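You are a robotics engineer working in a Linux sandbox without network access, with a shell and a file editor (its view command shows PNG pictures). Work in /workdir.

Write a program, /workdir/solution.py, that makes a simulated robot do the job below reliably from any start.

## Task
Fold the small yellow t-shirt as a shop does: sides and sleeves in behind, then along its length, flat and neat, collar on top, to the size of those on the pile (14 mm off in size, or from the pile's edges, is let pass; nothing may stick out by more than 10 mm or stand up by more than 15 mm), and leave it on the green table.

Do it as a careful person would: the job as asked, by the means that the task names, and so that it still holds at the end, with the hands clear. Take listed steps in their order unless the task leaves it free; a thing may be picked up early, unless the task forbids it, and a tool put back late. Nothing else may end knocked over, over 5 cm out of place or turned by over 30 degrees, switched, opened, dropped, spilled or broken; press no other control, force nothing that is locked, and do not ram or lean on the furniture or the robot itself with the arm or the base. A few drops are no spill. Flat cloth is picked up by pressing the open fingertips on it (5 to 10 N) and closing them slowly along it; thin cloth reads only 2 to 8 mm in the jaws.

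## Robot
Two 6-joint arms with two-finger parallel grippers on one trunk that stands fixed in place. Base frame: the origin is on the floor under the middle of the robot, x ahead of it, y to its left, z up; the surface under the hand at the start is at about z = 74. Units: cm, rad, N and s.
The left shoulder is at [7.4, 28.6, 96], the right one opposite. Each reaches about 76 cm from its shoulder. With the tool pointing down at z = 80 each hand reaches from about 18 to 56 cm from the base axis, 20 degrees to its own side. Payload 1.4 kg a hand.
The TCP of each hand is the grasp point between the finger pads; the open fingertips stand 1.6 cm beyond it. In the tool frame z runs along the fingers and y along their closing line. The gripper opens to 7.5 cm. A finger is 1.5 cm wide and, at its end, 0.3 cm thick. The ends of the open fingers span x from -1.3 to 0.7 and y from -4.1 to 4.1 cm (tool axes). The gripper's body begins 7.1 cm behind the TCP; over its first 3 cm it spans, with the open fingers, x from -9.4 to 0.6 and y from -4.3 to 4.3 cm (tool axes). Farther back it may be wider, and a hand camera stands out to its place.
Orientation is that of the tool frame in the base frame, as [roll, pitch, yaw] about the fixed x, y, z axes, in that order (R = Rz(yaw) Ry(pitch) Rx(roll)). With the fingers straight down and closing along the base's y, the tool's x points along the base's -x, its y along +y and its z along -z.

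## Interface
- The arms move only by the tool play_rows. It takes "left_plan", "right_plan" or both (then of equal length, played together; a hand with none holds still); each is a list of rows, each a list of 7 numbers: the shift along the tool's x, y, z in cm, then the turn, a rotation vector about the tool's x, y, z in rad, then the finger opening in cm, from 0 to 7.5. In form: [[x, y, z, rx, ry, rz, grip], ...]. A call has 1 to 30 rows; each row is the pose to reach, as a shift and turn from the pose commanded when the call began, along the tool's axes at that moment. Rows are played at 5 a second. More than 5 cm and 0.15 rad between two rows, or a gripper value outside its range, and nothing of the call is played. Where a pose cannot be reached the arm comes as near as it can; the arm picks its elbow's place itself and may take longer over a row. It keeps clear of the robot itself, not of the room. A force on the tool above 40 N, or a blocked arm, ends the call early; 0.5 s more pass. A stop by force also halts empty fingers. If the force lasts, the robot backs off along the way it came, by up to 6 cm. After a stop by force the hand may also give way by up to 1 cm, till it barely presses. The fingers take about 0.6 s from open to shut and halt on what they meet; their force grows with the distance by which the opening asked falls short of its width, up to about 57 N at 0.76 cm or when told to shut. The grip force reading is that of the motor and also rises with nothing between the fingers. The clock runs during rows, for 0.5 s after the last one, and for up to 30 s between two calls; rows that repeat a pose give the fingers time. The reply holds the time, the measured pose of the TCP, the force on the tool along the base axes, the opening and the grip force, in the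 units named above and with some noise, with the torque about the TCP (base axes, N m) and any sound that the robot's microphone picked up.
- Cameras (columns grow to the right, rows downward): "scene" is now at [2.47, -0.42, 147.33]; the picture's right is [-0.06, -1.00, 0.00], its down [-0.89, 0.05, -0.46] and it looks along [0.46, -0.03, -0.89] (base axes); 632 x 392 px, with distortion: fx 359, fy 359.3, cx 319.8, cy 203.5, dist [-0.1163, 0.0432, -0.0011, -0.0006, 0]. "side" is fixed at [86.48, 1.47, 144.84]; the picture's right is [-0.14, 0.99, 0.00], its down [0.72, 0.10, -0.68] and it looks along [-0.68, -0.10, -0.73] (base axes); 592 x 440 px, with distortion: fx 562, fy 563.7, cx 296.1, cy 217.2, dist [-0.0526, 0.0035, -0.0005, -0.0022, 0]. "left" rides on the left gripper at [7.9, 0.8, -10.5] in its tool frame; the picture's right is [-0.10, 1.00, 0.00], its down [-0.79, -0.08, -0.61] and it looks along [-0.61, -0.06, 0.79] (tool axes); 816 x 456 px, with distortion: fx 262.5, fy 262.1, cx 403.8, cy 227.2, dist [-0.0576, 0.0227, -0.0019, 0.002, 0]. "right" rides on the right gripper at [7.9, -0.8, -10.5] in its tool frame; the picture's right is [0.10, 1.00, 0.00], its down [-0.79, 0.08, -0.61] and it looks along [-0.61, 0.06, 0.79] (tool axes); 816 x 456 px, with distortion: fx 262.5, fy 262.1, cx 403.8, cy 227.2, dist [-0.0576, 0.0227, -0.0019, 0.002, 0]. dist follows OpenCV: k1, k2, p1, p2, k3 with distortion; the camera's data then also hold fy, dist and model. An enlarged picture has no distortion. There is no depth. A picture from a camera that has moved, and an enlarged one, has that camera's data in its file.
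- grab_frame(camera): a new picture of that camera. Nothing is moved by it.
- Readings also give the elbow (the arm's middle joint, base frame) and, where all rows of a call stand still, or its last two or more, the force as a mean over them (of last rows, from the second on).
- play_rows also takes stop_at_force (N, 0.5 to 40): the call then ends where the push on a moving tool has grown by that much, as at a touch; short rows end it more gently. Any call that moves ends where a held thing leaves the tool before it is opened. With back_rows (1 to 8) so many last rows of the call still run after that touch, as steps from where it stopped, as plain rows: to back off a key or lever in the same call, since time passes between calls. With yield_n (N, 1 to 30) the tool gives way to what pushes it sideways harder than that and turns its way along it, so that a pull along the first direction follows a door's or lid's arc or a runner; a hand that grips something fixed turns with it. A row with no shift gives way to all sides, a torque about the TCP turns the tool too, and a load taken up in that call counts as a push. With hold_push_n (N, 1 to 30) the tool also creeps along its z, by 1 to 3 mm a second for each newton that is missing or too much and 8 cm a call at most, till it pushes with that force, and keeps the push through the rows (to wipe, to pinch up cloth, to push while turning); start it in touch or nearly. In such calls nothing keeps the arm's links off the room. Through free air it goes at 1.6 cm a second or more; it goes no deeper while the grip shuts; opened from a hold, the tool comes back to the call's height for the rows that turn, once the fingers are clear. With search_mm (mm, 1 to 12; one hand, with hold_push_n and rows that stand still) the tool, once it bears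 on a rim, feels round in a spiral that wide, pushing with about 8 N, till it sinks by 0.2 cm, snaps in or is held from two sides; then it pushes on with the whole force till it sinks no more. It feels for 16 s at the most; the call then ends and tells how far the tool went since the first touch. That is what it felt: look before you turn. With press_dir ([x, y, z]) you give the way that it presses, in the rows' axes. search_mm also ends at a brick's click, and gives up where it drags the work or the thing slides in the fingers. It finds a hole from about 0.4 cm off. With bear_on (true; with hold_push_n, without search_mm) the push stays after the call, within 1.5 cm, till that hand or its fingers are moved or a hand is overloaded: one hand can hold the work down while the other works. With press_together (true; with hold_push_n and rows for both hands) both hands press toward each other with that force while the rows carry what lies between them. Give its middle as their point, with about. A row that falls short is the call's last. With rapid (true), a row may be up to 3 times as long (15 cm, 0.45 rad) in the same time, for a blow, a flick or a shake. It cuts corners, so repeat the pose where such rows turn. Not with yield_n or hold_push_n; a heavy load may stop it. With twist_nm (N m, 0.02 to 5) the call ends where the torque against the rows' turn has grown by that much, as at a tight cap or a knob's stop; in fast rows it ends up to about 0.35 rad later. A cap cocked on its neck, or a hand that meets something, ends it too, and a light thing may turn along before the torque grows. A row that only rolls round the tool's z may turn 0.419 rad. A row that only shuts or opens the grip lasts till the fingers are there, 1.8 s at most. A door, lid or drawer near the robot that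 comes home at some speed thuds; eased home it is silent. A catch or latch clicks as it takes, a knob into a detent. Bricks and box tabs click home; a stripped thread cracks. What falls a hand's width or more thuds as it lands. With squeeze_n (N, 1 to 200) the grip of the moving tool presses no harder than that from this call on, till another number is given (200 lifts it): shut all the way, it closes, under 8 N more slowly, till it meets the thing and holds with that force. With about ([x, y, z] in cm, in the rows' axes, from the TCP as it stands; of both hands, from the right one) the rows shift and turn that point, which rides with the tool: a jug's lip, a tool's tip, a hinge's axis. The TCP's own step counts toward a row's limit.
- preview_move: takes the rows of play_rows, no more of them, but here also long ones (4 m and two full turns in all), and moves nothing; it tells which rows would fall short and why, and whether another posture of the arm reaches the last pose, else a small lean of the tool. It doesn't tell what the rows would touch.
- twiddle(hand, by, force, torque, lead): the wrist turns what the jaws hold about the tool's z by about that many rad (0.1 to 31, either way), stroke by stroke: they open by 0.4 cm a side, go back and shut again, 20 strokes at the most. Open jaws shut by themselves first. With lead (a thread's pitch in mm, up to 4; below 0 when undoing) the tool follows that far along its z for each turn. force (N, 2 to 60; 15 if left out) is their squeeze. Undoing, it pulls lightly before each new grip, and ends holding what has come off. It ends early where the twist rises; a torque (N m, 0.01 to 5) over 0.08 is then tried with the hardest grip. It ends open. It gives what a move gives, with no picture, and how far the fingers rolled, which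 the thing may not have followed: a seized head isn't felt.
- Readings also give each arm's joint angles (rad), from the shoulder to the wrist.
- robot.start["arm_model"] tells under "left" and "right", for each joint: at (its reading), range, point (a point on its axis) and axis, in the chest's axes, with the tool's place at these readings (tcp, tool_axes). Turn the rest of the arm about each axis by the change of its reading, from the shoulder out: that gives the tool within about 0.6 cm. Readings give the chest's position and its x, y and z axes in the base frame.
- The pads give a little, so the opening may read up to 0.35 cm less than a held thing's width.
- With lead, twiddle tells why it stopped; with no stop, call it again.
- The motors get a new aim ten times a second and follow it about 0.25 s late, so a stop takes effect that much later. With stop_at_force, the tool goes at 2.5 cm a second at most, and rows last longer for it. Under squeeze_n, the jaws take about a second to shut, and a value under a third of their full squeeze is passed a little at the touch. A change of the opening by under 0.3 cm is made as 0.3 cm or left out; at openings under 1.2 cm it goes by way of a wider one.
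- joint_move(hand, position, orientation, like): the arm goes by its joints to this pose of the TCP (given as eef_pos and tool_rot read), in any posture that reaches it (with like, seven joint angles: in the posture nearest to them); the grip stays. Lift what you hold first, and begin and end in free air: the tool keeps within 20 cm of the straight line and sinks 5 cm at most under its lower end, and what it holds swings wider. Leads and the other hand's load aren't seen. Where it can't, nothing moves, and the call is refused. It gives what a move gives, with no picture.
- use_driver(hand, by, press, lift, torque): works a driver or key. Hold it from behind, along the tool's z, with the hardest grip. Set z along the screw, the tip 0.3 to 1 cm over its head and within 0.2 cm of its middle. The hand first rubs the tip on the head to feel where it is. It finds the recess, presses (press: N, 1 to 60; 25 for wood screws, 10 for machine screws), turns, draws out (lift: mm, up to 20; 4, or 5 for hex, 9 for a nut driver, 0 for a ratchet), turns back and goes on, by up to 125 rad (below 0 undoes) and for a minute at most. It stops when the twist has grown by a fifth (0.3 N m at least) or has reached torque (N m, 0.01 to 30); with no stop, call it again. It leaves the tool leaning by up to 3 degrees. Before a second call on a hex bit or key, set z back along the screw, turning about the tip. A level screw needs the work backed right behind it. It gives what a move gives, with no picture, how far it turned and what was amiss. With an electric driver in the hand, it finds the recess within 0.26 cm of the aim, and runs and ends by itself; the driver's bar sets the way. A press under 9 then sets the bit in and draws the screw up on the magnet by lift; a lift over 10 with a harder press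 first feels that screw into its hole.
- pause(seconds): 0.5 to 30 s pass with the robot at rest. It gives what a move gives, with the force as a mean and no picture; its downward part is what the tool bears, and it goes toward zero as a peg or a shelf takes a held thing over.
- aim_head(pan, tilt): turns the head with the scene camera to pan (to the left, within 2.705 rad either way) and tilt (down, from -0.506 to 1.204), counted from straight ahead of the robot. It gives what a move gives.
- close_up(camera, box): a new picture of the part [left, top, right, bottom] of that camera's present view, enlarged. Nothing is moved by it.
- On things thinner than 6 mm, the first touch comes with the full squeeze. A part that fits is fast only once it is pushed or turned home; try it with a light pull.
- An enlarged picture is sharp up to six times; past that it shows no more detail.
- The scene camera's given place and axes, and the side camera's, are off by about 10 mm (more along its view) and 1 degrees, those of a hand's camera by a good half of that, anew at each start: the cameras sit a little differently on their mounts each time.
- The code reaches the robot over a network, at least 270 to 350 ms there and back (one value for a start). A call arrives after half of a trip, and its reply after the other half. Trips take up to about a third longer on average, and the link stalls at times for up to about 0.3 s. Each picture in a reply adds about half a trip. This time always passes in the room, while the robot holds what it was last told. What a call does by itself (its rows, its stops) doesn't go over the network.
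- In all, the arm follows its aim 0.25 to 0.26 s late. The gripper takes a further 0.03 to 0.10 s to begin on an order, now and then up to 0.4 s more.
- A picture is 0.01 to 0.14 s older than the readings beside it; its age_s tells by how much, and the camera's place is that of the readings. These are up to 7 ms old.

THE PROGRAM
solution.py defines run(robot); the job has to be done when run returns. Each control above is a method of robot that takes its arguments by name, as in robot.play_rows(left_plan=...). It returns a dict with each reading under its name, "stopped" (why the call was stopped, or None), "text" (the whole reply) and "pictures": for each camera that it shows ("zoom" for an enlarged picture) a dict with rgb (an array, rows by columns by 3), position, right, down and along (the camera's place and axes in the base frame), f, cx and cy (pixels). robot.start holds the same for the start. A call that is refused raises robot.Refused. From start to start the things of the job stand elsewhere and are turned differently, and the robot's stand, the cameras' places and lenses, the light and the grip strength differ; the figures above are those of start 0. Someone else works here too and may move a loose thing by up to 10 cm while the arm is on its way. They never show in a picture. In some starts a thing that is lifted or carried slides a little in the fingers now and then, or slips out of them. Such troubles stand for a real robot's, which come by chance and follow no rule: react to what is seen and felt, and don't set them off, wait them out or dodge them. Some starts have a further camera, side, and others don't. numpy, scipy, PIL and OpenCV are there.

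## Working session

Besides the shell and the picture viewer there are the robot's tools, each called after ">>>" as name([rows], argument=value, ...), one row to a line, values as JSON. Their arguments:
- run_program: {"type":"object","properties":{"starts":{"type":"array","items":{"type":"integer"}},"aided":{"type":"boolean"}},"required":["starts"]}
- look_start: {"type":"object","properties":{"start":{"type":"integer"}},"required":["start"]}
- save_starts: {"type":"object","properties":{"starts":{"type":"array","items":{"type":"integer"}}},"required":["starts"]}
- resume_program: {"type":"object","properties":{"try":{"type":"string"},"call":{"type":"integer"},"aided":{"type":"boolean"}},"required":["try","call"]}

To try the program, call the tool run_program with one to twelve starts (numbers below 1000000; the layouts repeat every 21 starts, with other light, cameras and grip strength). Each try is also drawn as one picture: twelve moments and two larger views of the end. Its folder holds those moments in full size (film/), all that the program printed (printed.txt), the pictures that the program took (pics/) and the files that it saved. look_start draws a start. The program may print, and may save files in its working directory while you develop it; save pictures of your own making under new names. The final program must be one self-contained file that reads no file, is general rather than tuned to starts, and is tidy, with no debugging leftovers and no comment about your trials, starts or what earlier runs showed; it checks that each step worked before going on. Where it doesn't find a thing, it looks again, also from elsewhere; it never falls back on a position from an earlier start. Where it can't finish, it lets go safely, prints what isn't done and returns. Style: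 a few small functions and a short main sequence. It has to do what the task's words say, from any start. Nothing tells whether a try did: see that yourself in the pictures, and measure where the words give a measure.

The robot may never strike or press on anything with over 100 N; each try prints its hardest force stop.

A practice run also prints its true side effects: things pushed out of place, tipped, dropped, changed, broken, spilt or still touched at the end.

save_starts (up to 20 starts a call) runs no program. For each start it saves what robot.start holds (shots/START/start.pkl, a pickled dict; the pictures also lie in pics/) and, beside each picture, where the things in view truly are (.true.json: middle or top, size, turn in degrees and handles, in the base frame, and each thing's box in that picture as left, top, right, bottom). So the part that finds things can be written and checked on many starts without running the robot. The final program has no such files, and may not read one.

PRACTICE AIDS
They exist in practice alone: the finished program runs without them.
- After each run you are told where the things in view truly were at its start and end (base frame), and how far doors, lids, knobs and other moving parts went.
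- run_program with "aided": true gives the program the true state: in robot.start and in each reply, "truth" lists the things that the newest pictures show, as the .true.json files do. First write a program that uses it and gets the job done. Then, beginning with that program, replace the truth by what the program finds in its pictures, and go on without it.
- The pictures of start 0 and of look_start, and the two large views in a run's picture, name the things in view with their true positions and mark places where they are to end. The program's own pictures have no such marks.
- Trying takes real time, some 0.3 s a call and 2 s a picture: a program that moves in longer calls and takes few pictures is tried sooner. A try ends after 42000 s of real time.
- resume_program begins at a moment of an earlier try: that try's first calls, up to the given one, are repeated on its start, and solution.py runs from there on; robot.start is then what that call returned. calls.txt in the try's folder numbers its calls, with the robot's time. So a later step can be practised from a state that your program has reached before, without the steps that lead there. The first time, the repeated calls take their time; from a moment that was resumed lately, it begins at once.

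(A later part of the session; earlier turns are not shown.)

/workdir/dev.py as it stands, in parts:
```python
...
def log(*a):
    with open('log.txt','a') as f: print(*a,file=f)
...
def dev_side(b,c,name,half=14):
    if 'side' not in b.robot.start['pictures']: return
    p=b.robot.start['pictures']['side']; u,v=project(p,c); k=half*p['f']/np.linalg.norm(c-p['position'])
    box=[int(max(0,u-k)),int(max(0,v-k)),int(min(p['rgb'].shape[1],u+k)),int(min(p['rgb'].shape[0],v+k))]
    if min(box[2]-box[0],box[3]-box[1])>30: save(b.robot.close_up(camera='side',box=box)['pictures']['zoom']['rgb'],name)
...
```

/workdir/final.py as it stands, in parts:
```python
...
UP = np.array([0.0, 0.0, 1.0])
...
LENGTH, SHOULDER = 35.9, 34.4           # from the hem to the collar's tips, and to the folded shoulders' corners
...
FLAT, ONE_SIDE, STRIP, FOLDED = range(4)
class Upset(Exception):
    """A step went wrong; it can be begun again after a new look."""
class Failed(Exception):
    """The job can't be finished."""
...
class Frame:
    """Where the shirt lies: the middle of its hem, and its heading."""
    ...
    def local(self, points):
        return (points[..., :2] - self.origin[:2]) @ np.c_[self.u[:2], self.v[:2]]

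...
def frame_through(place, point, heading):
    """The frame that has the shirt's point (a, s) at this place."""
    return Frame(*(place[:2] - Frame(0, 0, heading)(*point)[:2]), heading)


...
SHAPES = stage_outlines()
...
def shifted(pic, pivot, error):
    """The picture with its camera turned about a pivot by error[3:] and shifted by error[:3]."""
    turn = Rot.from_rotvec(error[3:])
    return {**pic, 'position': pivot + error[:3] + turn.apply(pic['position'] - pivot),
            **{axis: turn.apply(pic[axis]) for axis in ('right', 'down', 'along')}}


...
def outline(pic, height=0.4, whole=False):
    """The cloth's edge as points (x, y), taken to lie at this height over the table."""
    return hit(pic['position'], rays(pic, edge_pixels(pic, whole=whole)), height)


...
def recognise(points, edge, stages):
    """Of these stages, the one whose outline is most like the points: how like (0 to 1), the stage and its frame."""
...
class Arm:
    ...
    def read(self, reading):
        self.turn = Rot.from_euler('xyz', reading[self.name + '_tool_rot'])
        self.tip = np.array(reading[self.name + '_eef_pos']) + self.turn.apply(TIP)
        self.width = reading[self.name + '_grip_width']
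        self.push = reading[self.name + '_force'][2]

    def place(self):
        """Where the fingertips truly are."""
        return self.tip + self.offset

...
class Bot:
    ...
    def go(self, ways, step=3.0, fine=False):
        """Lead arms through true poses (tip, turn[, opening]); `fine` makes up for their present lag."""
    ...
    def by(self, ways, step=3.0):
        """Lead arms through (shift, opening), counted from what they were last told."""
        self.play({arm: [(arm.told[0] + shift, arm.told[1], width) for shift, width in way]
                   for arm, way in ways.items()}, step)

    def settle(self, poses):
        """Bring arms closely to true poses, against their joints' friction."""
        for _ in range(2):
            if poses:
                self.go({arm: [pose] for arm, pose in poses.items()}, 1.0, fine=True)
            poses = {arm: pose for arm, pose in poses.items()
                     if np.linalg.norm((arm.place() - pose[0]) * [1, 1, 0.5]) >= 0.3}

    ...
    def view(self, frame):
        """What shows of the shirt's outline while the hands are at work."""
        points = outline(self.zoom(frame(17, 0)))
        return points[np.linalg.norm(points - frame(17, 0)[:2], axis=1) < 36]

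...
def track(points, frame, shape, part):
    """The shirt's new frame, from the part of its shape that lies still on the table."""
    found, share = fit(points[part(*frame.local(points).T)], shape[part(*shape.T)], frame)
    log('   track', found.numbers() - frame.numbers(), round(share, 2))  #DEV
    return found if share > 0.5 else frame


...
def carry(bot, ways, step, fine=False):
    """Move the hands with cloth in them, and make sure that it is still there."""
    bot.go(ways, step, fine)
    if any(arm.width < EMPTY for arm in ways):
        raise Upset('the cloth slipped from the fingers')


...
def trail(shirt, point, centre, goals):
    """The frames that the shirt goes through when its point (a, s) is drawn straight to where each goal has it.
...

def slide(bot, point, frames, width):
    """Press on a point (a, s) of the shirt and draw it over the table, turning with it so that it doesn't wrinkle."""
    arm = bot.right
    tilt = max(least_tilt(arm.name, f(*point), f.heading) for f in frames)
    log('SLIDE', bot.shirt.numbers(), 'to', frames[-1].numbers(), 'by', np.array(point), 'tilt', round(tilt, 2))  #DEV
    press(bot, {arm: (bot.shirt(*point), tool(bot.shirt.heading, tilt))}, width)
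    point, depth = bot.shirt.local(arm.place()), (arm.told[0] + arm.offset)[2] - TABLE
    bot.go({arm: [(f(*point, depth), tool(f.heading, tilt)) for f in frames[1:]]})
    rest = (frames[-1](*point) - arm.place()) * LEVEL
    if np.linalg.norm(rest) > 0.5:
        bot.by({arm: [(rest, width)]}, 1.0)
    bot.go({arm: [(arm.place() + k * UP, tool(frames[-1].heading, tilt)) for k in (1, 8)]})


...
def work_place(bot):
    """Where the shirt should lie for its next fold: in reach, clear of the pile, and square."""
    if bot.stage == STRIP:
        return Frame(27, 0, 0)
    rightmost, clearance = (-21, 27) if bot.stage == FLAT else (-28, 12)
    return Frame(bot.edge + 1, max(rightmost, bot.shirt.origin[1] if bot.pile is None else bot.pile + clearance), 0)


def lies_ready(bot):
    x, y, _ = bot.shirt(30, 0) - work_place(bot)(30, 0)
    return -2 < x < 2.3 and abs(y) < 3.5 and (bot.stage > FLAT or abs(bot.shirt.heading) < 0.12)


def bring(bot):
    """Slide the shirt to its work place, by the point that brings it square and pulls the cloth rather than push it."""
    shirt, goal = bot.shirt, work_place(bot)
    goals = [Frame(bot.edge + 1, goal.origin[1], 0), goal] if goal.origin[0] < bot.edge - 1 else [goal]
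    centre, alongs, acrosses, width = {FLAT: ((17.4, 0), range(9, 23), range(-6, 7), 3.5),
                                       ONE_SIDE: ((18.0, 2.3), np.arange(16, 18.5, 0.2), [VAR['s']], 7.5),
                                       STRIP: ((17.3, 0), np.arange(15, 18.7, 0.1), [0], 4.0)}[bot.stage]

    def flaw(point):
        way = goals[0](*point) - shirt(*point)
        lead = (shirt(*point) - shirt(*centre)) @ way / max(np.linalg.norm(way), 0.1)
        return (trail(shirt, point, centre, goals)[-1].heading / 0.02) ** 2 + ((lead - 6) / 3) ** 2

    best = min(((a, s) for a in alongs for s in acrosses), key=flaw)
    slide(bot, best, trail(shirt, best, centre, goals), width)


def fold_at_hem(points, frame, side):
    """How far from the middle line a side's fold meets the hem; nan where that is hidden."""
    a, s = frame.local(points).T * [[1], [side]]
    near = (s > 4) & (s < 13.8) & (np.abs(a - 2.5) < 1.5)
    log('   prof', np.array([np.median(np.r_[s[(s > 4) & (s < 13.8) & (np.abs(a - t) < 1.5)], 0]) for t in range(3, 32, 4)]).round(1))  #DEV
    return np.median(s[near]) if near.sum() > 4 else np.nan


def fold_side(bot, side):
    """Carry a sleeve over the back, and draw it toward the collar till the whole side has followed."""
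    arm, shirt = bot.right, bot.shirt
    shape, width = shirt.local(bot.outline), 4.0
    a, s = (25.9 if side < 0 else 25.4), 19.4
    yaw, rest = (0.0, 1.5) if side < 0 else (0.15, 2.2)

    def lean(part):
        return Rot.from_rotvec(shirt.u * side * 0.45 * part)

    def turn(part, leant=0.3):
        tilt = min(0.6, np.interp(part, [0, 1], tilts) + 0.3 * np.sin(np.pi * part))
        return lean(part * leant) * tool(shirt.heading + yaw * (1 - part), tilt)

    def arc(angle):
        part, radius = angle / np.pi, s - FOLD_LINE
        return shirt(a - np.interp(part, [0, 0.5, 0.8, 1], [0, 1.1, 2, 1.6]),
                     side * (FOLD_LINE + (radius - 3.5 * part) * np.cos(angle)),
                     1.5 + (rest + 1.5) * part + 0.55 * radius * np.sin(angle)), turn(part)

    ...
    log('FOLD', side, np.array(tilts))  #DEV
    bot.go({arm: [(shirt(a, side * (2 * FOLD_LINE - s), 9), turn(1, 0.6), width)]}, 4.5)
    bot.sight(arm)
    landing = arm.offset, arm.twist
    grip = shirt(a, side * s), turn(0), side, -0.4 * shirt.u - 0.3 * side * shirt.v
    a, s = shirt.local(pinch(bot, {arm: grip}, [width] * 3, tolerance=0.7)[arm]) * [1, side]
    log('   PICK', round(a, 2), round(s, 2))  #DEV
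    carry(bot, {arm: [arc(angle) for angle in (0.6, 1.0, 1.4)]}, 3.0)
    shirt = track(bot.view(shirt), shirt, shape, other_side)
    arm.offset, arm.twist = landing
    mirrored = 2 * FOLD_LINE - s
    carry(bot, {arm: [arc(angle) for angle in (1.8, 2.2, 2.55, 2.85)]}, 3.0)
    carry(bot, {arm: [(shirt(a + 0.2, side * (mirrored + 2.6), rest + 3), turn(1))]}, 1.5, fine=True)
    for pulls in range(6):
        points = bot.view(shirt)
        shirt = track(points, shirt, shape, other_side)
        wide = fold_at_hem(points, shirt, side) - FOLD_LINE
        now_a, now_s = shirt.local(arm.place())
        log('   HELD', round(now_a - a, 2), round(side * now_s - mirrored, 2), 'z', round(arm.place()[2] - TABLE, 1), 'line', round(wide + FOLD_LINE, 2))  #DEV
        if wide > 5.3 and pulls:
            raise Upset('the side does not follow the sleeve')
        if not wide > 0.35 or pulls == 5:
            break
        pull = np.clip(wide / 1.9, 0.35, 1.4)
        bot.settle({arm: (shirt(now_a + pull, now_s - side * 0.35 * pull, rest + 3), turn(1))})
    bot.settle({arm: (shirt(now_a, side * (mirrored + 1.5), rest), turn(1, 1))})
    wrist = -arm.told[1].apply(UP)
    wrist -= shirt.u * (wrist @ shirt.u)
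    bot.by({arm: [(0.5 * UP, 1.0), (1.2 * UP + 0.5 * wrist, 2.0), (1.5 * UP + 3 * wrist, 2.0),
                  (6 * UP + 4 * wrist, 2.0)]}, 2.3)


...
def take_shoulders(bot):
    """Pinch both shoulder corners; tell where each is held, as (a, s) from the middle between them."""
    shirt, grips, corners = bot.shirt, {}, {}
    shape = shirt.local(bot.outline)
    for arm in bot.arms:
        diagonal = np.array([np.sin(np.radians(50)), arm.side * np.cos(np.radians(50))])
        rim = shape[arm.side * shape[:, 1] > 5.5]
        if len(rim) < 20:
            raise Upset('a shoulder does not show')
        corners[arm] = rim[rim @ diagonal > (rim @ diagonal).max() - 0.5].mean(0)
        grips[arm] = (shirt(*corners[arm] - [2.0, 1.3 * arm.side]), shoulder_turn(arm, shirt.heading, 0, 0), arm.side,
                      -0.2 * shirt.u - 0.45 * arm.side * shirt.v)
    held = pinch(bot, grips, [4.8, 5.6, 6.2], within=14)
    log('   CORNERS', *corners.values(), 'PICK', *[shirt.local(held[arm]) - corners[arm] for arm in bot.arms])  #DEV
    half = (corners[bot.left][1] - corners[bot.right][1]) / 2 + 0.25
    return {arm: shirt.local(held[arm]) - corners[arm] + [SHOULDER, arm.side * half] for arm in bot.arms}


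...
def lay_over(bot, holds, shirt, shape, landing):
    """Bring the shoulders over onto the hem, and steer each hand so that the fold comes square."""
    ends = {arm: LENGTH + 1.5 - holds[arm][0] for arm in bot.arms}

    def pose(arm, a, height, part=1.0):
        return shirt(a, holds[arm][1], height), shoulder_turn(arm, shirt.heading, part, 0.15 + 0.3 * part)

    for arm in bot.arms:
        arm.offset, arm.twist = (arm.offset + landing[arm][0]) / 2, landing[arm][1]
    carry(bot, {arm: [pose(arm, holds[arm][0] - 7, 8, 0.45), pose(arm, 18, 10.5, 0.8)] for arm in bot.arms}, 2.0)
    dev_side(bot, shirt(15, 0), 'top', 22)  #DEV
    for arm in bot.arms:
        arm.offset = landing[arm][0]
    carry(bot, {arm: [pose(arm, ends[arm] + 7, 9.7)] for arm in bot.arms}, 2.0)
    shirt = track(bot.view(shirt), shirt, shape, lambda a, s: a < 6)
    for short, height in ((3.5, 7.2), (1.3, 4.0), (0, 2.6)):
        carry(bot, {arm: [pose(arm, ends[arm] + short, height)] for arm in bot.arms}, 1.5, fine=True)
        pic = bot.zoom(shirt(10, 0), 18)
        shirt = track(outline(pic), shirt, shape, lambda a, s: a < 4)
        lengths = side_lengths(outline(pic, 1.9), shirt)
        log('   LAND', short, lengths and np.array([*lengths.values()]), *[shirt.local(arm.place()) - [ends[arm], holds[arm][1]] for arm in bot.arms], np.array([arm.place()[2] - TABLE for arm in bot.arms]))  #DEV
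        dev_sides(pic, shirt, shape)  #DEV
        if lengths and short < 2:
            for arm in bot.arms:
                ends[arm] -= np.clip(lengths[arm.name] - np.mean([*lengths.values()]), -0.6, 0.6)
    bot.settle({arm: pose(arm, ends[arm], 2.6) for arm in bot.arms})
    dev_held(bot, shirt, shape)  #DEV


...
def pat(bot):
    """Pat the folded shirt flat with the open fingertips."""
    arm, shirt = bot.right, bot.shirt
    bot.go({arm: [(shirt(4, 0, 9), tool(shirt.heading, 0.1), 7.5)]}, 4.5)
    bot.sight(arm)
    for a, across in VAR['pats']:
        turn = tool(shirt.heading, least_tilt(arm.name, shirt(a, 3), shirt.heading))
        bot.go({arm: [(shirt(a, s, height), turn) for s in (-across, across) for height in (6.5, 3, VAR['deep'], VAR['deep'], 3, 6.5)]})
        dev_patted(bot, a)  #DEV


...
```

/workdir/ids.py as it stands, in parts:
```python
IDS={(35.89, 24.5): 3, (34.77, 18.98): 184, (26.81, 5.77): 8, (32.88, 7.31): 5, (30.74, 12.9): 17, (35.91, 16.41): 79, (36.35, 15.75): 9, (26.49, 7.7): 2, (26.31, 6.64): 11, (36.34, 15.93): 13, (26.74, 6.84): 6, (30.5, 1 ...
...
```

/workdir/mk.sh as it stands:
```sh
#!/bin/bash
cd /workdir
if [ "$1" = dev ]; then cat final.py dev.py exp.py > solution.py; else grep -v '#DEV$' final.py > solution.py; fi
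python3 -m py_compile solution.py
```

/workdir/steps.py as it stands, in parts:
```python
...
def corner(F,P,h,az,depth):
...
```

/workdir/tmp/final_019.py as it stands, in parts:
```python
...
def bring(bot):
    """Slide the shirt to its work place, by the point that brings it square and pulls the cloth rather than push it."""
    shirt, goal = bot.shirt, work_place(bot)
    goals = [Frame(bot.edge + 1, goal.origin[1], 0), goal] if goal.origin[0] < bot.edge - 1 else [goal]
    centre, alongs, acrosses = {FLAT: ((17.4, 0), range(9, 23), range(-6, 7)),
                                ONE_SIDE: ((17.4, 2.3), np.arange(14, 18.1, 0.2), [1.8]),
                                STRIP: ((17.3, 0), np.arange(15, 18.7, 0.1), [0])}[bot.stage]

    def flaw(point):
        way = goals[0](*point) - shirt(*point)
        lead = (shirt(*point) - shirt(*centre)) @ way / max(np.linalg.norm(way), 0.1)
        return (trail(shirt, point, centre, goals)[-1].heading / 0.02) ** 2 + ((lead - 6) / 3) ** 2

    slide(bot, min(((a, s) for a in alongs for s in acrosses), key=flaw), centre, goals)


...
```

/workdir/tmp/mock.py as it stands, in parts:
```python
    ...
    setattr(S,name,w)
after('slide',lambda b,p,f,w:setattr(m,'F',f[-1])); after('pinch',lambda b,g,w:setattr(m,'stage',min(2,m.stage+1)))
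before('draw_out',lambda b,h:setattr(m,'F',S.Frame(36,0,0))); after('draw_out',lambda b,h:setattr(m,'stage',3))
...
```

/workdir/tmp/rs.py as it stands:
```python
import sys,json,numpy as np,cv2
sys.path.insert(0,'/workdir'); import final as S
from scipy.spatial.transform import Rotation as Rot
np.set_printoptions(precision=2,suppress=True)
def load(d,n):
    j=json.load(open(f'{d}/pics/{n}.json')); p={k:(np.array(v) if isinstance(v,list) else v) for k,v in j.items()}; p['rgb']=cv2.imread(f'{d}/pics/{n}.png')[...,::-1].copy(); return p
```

```bash
cd /workdir; cp final.py tmp/final_020.py; python3 - <<'E'
s=open('final.py').read()
def rep(a,b):
    global s
    assert s.count(a)==1,(s.count(a),a); s=s.replace(a,b)
rep('''    """Where the shirt should lie for its next fold: in reach, clear of the pile, and square."""
    if bot.stage == STRIP:
        return Frame(27, 0, 0)
    rightmost, clearance = (-21, 27) if bot.stage == FLAT else (-28, 12)
    return Frame(bot.edge + 1, max(rightmost, bot.shirt.origin[1] if bot.pile is None else bot.pile + clearance), 0)
''','''    """Where the shirt should lie for its next fold: in reach, and clear of the pile.

    For the second side it lies askew: drawn sideways by its middle, without turning, it would buckle at the waist.
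    """
    if bot.stage == STRIP:
        return Frame(27, 0, 0)
    rightmost, clearance, heading = (-21, 27, 0) if bot.stage == FLAT else (-27, 15.5, 0.25)
    y = max(rightmost, bot.shirt(17, 0)[1] if bot.pile is None else bot.pile + clearance)
    return frame_through(np.array([bot.edge + 18.2, y]), (17, 0), heading)
''')
rep("bot.shirt(30, 0) - work_place(bot)(30, 0)","bot.shirt(24, 0) - work_place(bot)(24, 0)")
rep('''    """Slide the shirt to its work place, by the point that brings it square and pulls the cloth rather than push it."""''',
    '''    """Slide the shirt to its work place, by the point that turns it right and pulls the cloth rather than push it."""''')
rep("[Frame(bot.edge + 1, goal.origin[1], 0), goal] if goal.origin[0] < bot.edge - 1 else [goal]","[Frame(bot.edge + 1, 0, 0), goal] if bot.stage == STRIP and goal.origin[0] < bot.edge - 1 else [goal]")
rep('''    centre, alongs, acrosses, width = {FLAT: ((17.4, 0), range(9, 23), range(-6, 7), 3.5),
                                       ONE_SIDE: ((18.0, 2.3), np.arange(16, 18.5, 0.2), [VAR['s']], 7.5),
                                       STRIP: ((17.3, 0), np.arange(15, 18.7, 0.1), [0], 4.0)}[bot.stage]
''','''    centre, alongs, acrosses = {FLAT: ((17.4, 0), range(9, 23), range(-6, 7)),
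                                ONE_SIDE: ((18.0, 2.3), np.arange(11, 14.3, 0.2), [0.7]),
                                STRIP: ((17.3, 0), np.arange(15, 18.7, 0.1), [0])}[bot.stage]
''')
rep("return (trail(shirt, point, centre, goals)[-1].heading / 0.02) ** 2","return ((trail(shirt, point, centre, goals)[-1].heading - goal.heading) / 0.02) ** 2")
rep("slide(bot, best, trail(shirt, best, centre, goals), width)","slide(bot, best, trail(shirt, best, centre, goals))")
rep("def slide(bot, point, frames, width):","def slide(bot, point, frames):")
rep('''wrinkle."""
    arm = bot.right
''','''wrinkle."""
    arm, width = bot.right, 3.7
''')
rep('''def fold_at_hem(''','''def corner(shape, direction, depth):
    """The middle of those points of a shape that stand out farthest in this direction."""
    return shape[shape @ direction > (shape @ direction).max() - depth].mean(0)


def fold_at_hem(''')
rep('''    a, s = (25.9 if side < 0 else 25.4), 19.4
    yaw, rest = (0.0, 1.5) if side < 0 else (0.15, 2.2)
''','''    inset, yaw, rest = (0.4, 0.0, 1.5) if side < 0 else (0.9, 0.15, 2.2)
    a, s = corner(shape, [0, side], 0.3) * [1, side] - [inset, 2.15]
    log('   CUFF', round(a, 2), round(s, 2))  #DEV
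    if s < 14:
        raise Failed('a sleeve neither lies open nor is folded in')
''')
rep('''    for pulls in range(6):''','''    for pulls in range(9):''')
rep('''        if wide > 5.3 and pulls:
            raise Upset('the side does not follow the sleeve')
        if not wide > 0.35 or pulls == 5:
            break
''','''        if not wide > 0.3 + 0.07 * pulls or pulls == 8:
            break
''')
rep('''    bot.settle({arm: (shirt(now_a, side * (mirrored + 1.5), rest), turn(1, 1))})
''','''    if wide > 3:
        carry(bot, {arm: [arc(angle) for angle in (2.55, 1.8, 1.0, 0.4, 0)]}, 3.0)
        raise Upset('the side does not follow the sleeve')
    bot.settle({arm: (shirt(now_a, side * (mirrored + 1.5), rest), turn(1, 1))})
''')
rep('''        diagonal = np.array([np.sin(np.radians(50)), arm.side * np.cos(np.radians(50))])
''','')
rep("corners[arm] = rim[rim @ diagonal > (rim @ diagonal).max() - 0.5].mean(0)","corners[arm] = corner(rim, [0.77, 0.64 * arm.side], 0.5)")
rep("[SHOULDER, arm.side * half]","[SHOULDER, arm.side * half + 0.3]")
rep('''    for a, across in VAR['pats']:
''','''    for a, across in ((15.4, 3), (14.6, 1), (12, 2.2), (8.5, 1.2), (4, 2.5)):
''')
rep('''        bot.go({arm: [(shirt(a, s, height), turn) for s in (-across, across) for height in (6.5, 3, VAR['deep'], VAR['deep'], 3, 6.5)]})
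''','''        bot.go({arm: [(shirt(a, s, height), turn) for s in (-across, across) for height in (6, 3, 0.1, 0.1, 3, 6)]})
''')
rep('''    shirt = track(bot.view(shirt), shirt, shape, other_side)
    arm.offset, arm.twist = landing
''','''    dev_slip(bot, ('side', side), [arm])  #DEV
    shirt = track(bot.view(shirt), shirt, shape, other_side)
    arm.offset, arm.twist = landing
''')
rep('''    dev_side(bot, shirt(15, 0), 'top', 22)  #DEV
''','''    dev_slip(bot, 'top', bot.arms)  #DEV
''')
rep('''    shirt = track(bot.view(shirt), shirt, shape, lambda a, s: a < 6)
''','''    dev_slip(bot, 'late', bot.arms)  #DEV
    shirt = track(bot.view(shirt), shirt, shape, lambda a, s: a < 6)
''')
open('final.py','w').write(s)
open('dev.py','a').write('''def dev_slip(b,when,arms):
    if VAR.get('slip')==when:
        VAR['slip']=None; arm=getattr(b,VAR['hand']); log('INJECT',when,arm.name)
        b.by({arm:[(0*UP,2.5)]*4+[(0*UP,0)]*3}); dev_side(b,b.shirt(20,0),'slipped',24); carry(b,{a:[(a.place(),a.twist*a.told[1])] for a in arms},2.0,True)
''')
E
cat > exp.py <<'E'
def variant(robot):
    s=IDS.get(tuple(round(v,2) for v in robot.start['left_eef_pos'][:2]))
    w,h={7:('top','left'),19:('late','right'),15:('top','right'),11:(('side',-1),'right'),1:(('side',1),'right')}.get(s,(None,None))
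    return dict(id=s,slip=w,hand=h)
E
tail -3 ids.py | cut -c1-200; sed -i 's/dev.py exp.py/dev.py ids.py exp.py/' mk.sh; sed -i 's/lambda b,p,f,w:/lambda b,p,f:/' tmp/mock.py; ./mk.sh dev && python3 tmp/mock.py && grep -E 'VAR|SLIDE|CUFF|FOLD|CORNERS|SIZE' tmp/log.txt
python3 - <<'E'
exec(open('/workdir/tmp/rs.py').read())
import glob,re
S.log=lambda *a:0
for s in (2,4,8,9,12,14,16,18,0,3,17,19):
    d=f'runs/020_start{s}'; L=open(d+'/log.txt').read(); o=[]
    m=re.search(r'SURVEY \S+ (\[.*?\]) (\[.*?\])',L); vec=lambda t:np.array([float(x) for x in re.findall(r'-?\d+\.?\d*',t)])
    err=np.r_[vec(m[1]),np.radians(vec(m[2]))]; F0=S.Frame(*vec(re.search(r'AT F0 (\[.*?\])',L)[1]))
    sc=sorted(glob.glob(d+'/pics/*_scene.png'))[2:6]
    for f in sc:
        k=int(f.split('/')[-1][:3]); p=S.shifted(load(d,f'{k+1:03d}_zoom'),F0(17,0),err); pts=S.outline(p,whole=True)
        lk,st,F=S.recognise(pts,0,[0,1])
        if st==1: F=S.track(pts,F,S.SHAPES[0],lambda a,s:s>-5)
        if lk<.5: continue
        sd=-1 if st==0 else 1; o.append(f"{'FH'[st]}{(S.corner(F.local(pts),[0,sd],.3)*[1,sd]).round(1)}")
    print(s,*o)
E
```

```text
IDS={(35.89, 24.5): 3, (34.77, 18.98): 184, (26.81, 5.77): 8, (32.88, 7.31): 5, (30.74, 12.9): 17, (35.91, 16.41): 79, (36.35, 15.75): 9, (26.49, 7.7): 2, (26.31, 6.64): 11, (36.34, 15.93): 13, (26.74
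def start_id(robot): return IDS[tuple(robot.start['left_eef_pos'][:2])]
Folded to 16.8 x 15.8 cm.
187.2
VAR {'id': 5, 'slip': None, 'hand': None}
SLIDE [ 36.05 -11.98   0.2 ] to [ 35.01 -19.93  -0.01] by [19 -5] tilt 0.25
   CUFF 26.04 19.42
FOLD -1 [0.4 0.5]
SLIDE [ 35.07 -19.88  -0.01] to [ 35.47 -31.17   0.25] by [12.6  0.7] tilt 0.1
   CUFF 25.47 19.35
FOLD 1 [0.35 0.5 ]
SLIDE [ 35.54 -31.1    0.25] to [27.   -0.01  0.  ] by [16.1  0. ] tilt 0.3
   CORNERS [34.46  6.79] [34.47 -6.82] PICK [-3.08 -0.44] [-3.08  0.44]
   SIZE E len 16.8 hem 0 wid 15.8 {'left': np.float64(17.046113605608266), 'right': np.float64(17.07085095166865)}
   SIZE P len 16.8 hem 0 wid 15.8 {'left': np.float64(17.046113605608266), 'right': np.float64(17.07085095166865)}
2 F[26.3 21.5] F[26.5 21.3] H[26.2 21.5] H[26.  21.5]
4 F[26.4 21.6] F[26.4 21.5] H[26.1 21.5] H[26.  21.4]
8 F[26.4 21.6] F[26.4 21.4] H[26.1 21.6] H[26.  21.5]
9 F[26.3 21.6] F[26.4 21.4] H[26.1 21.5] H[26.  21.4]
12 F[26.4 21.6] F[26.3 21.3] H[26.1 21.5]
14 F[26.4 21.5] F[26.5 21.2] H[26.1 21.5] H[26.1 21.4]
16 F[26.3 21.5] F[26.3 21.5] H[26.1 21.4]
18 F[26.2 21.5] F[26.4 21.4] H[26.1 21.5] H[25.9 21.5]
0 F[26.4 21.6] F[26.4 21.3] H[26.2 21.6] H[26.1 21.5]
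3 F[26.4 21.6] F[26.5 21.3] H[26.1 21.5] H[26.2 21.5]
17 F[26.3 21.5] F[26.3 21.4] H[26.1 21.5] H[26.  21.4]
19 F[26.3 21.6] H[26.2 21.5] H[26.1 21.4]
```

```bash
cd /workdir; cat mk.sh; wc final.py dev.py exp.py ids.py
```

```text
#!/bin/bash
cd /workdir
if [ "$1" = dev ]; then cat final.py dev.py ids.py exp.py > solution.py; else grep -v '#DEV$' final.py > solution.py; fi
python3 -m py_compile solution.py
  890  5829 44095 final.py
   58   218  3639 dev.py
    4    10   263 exp.py
    2   100   697 ids.py
  954  6157 48694 total
```

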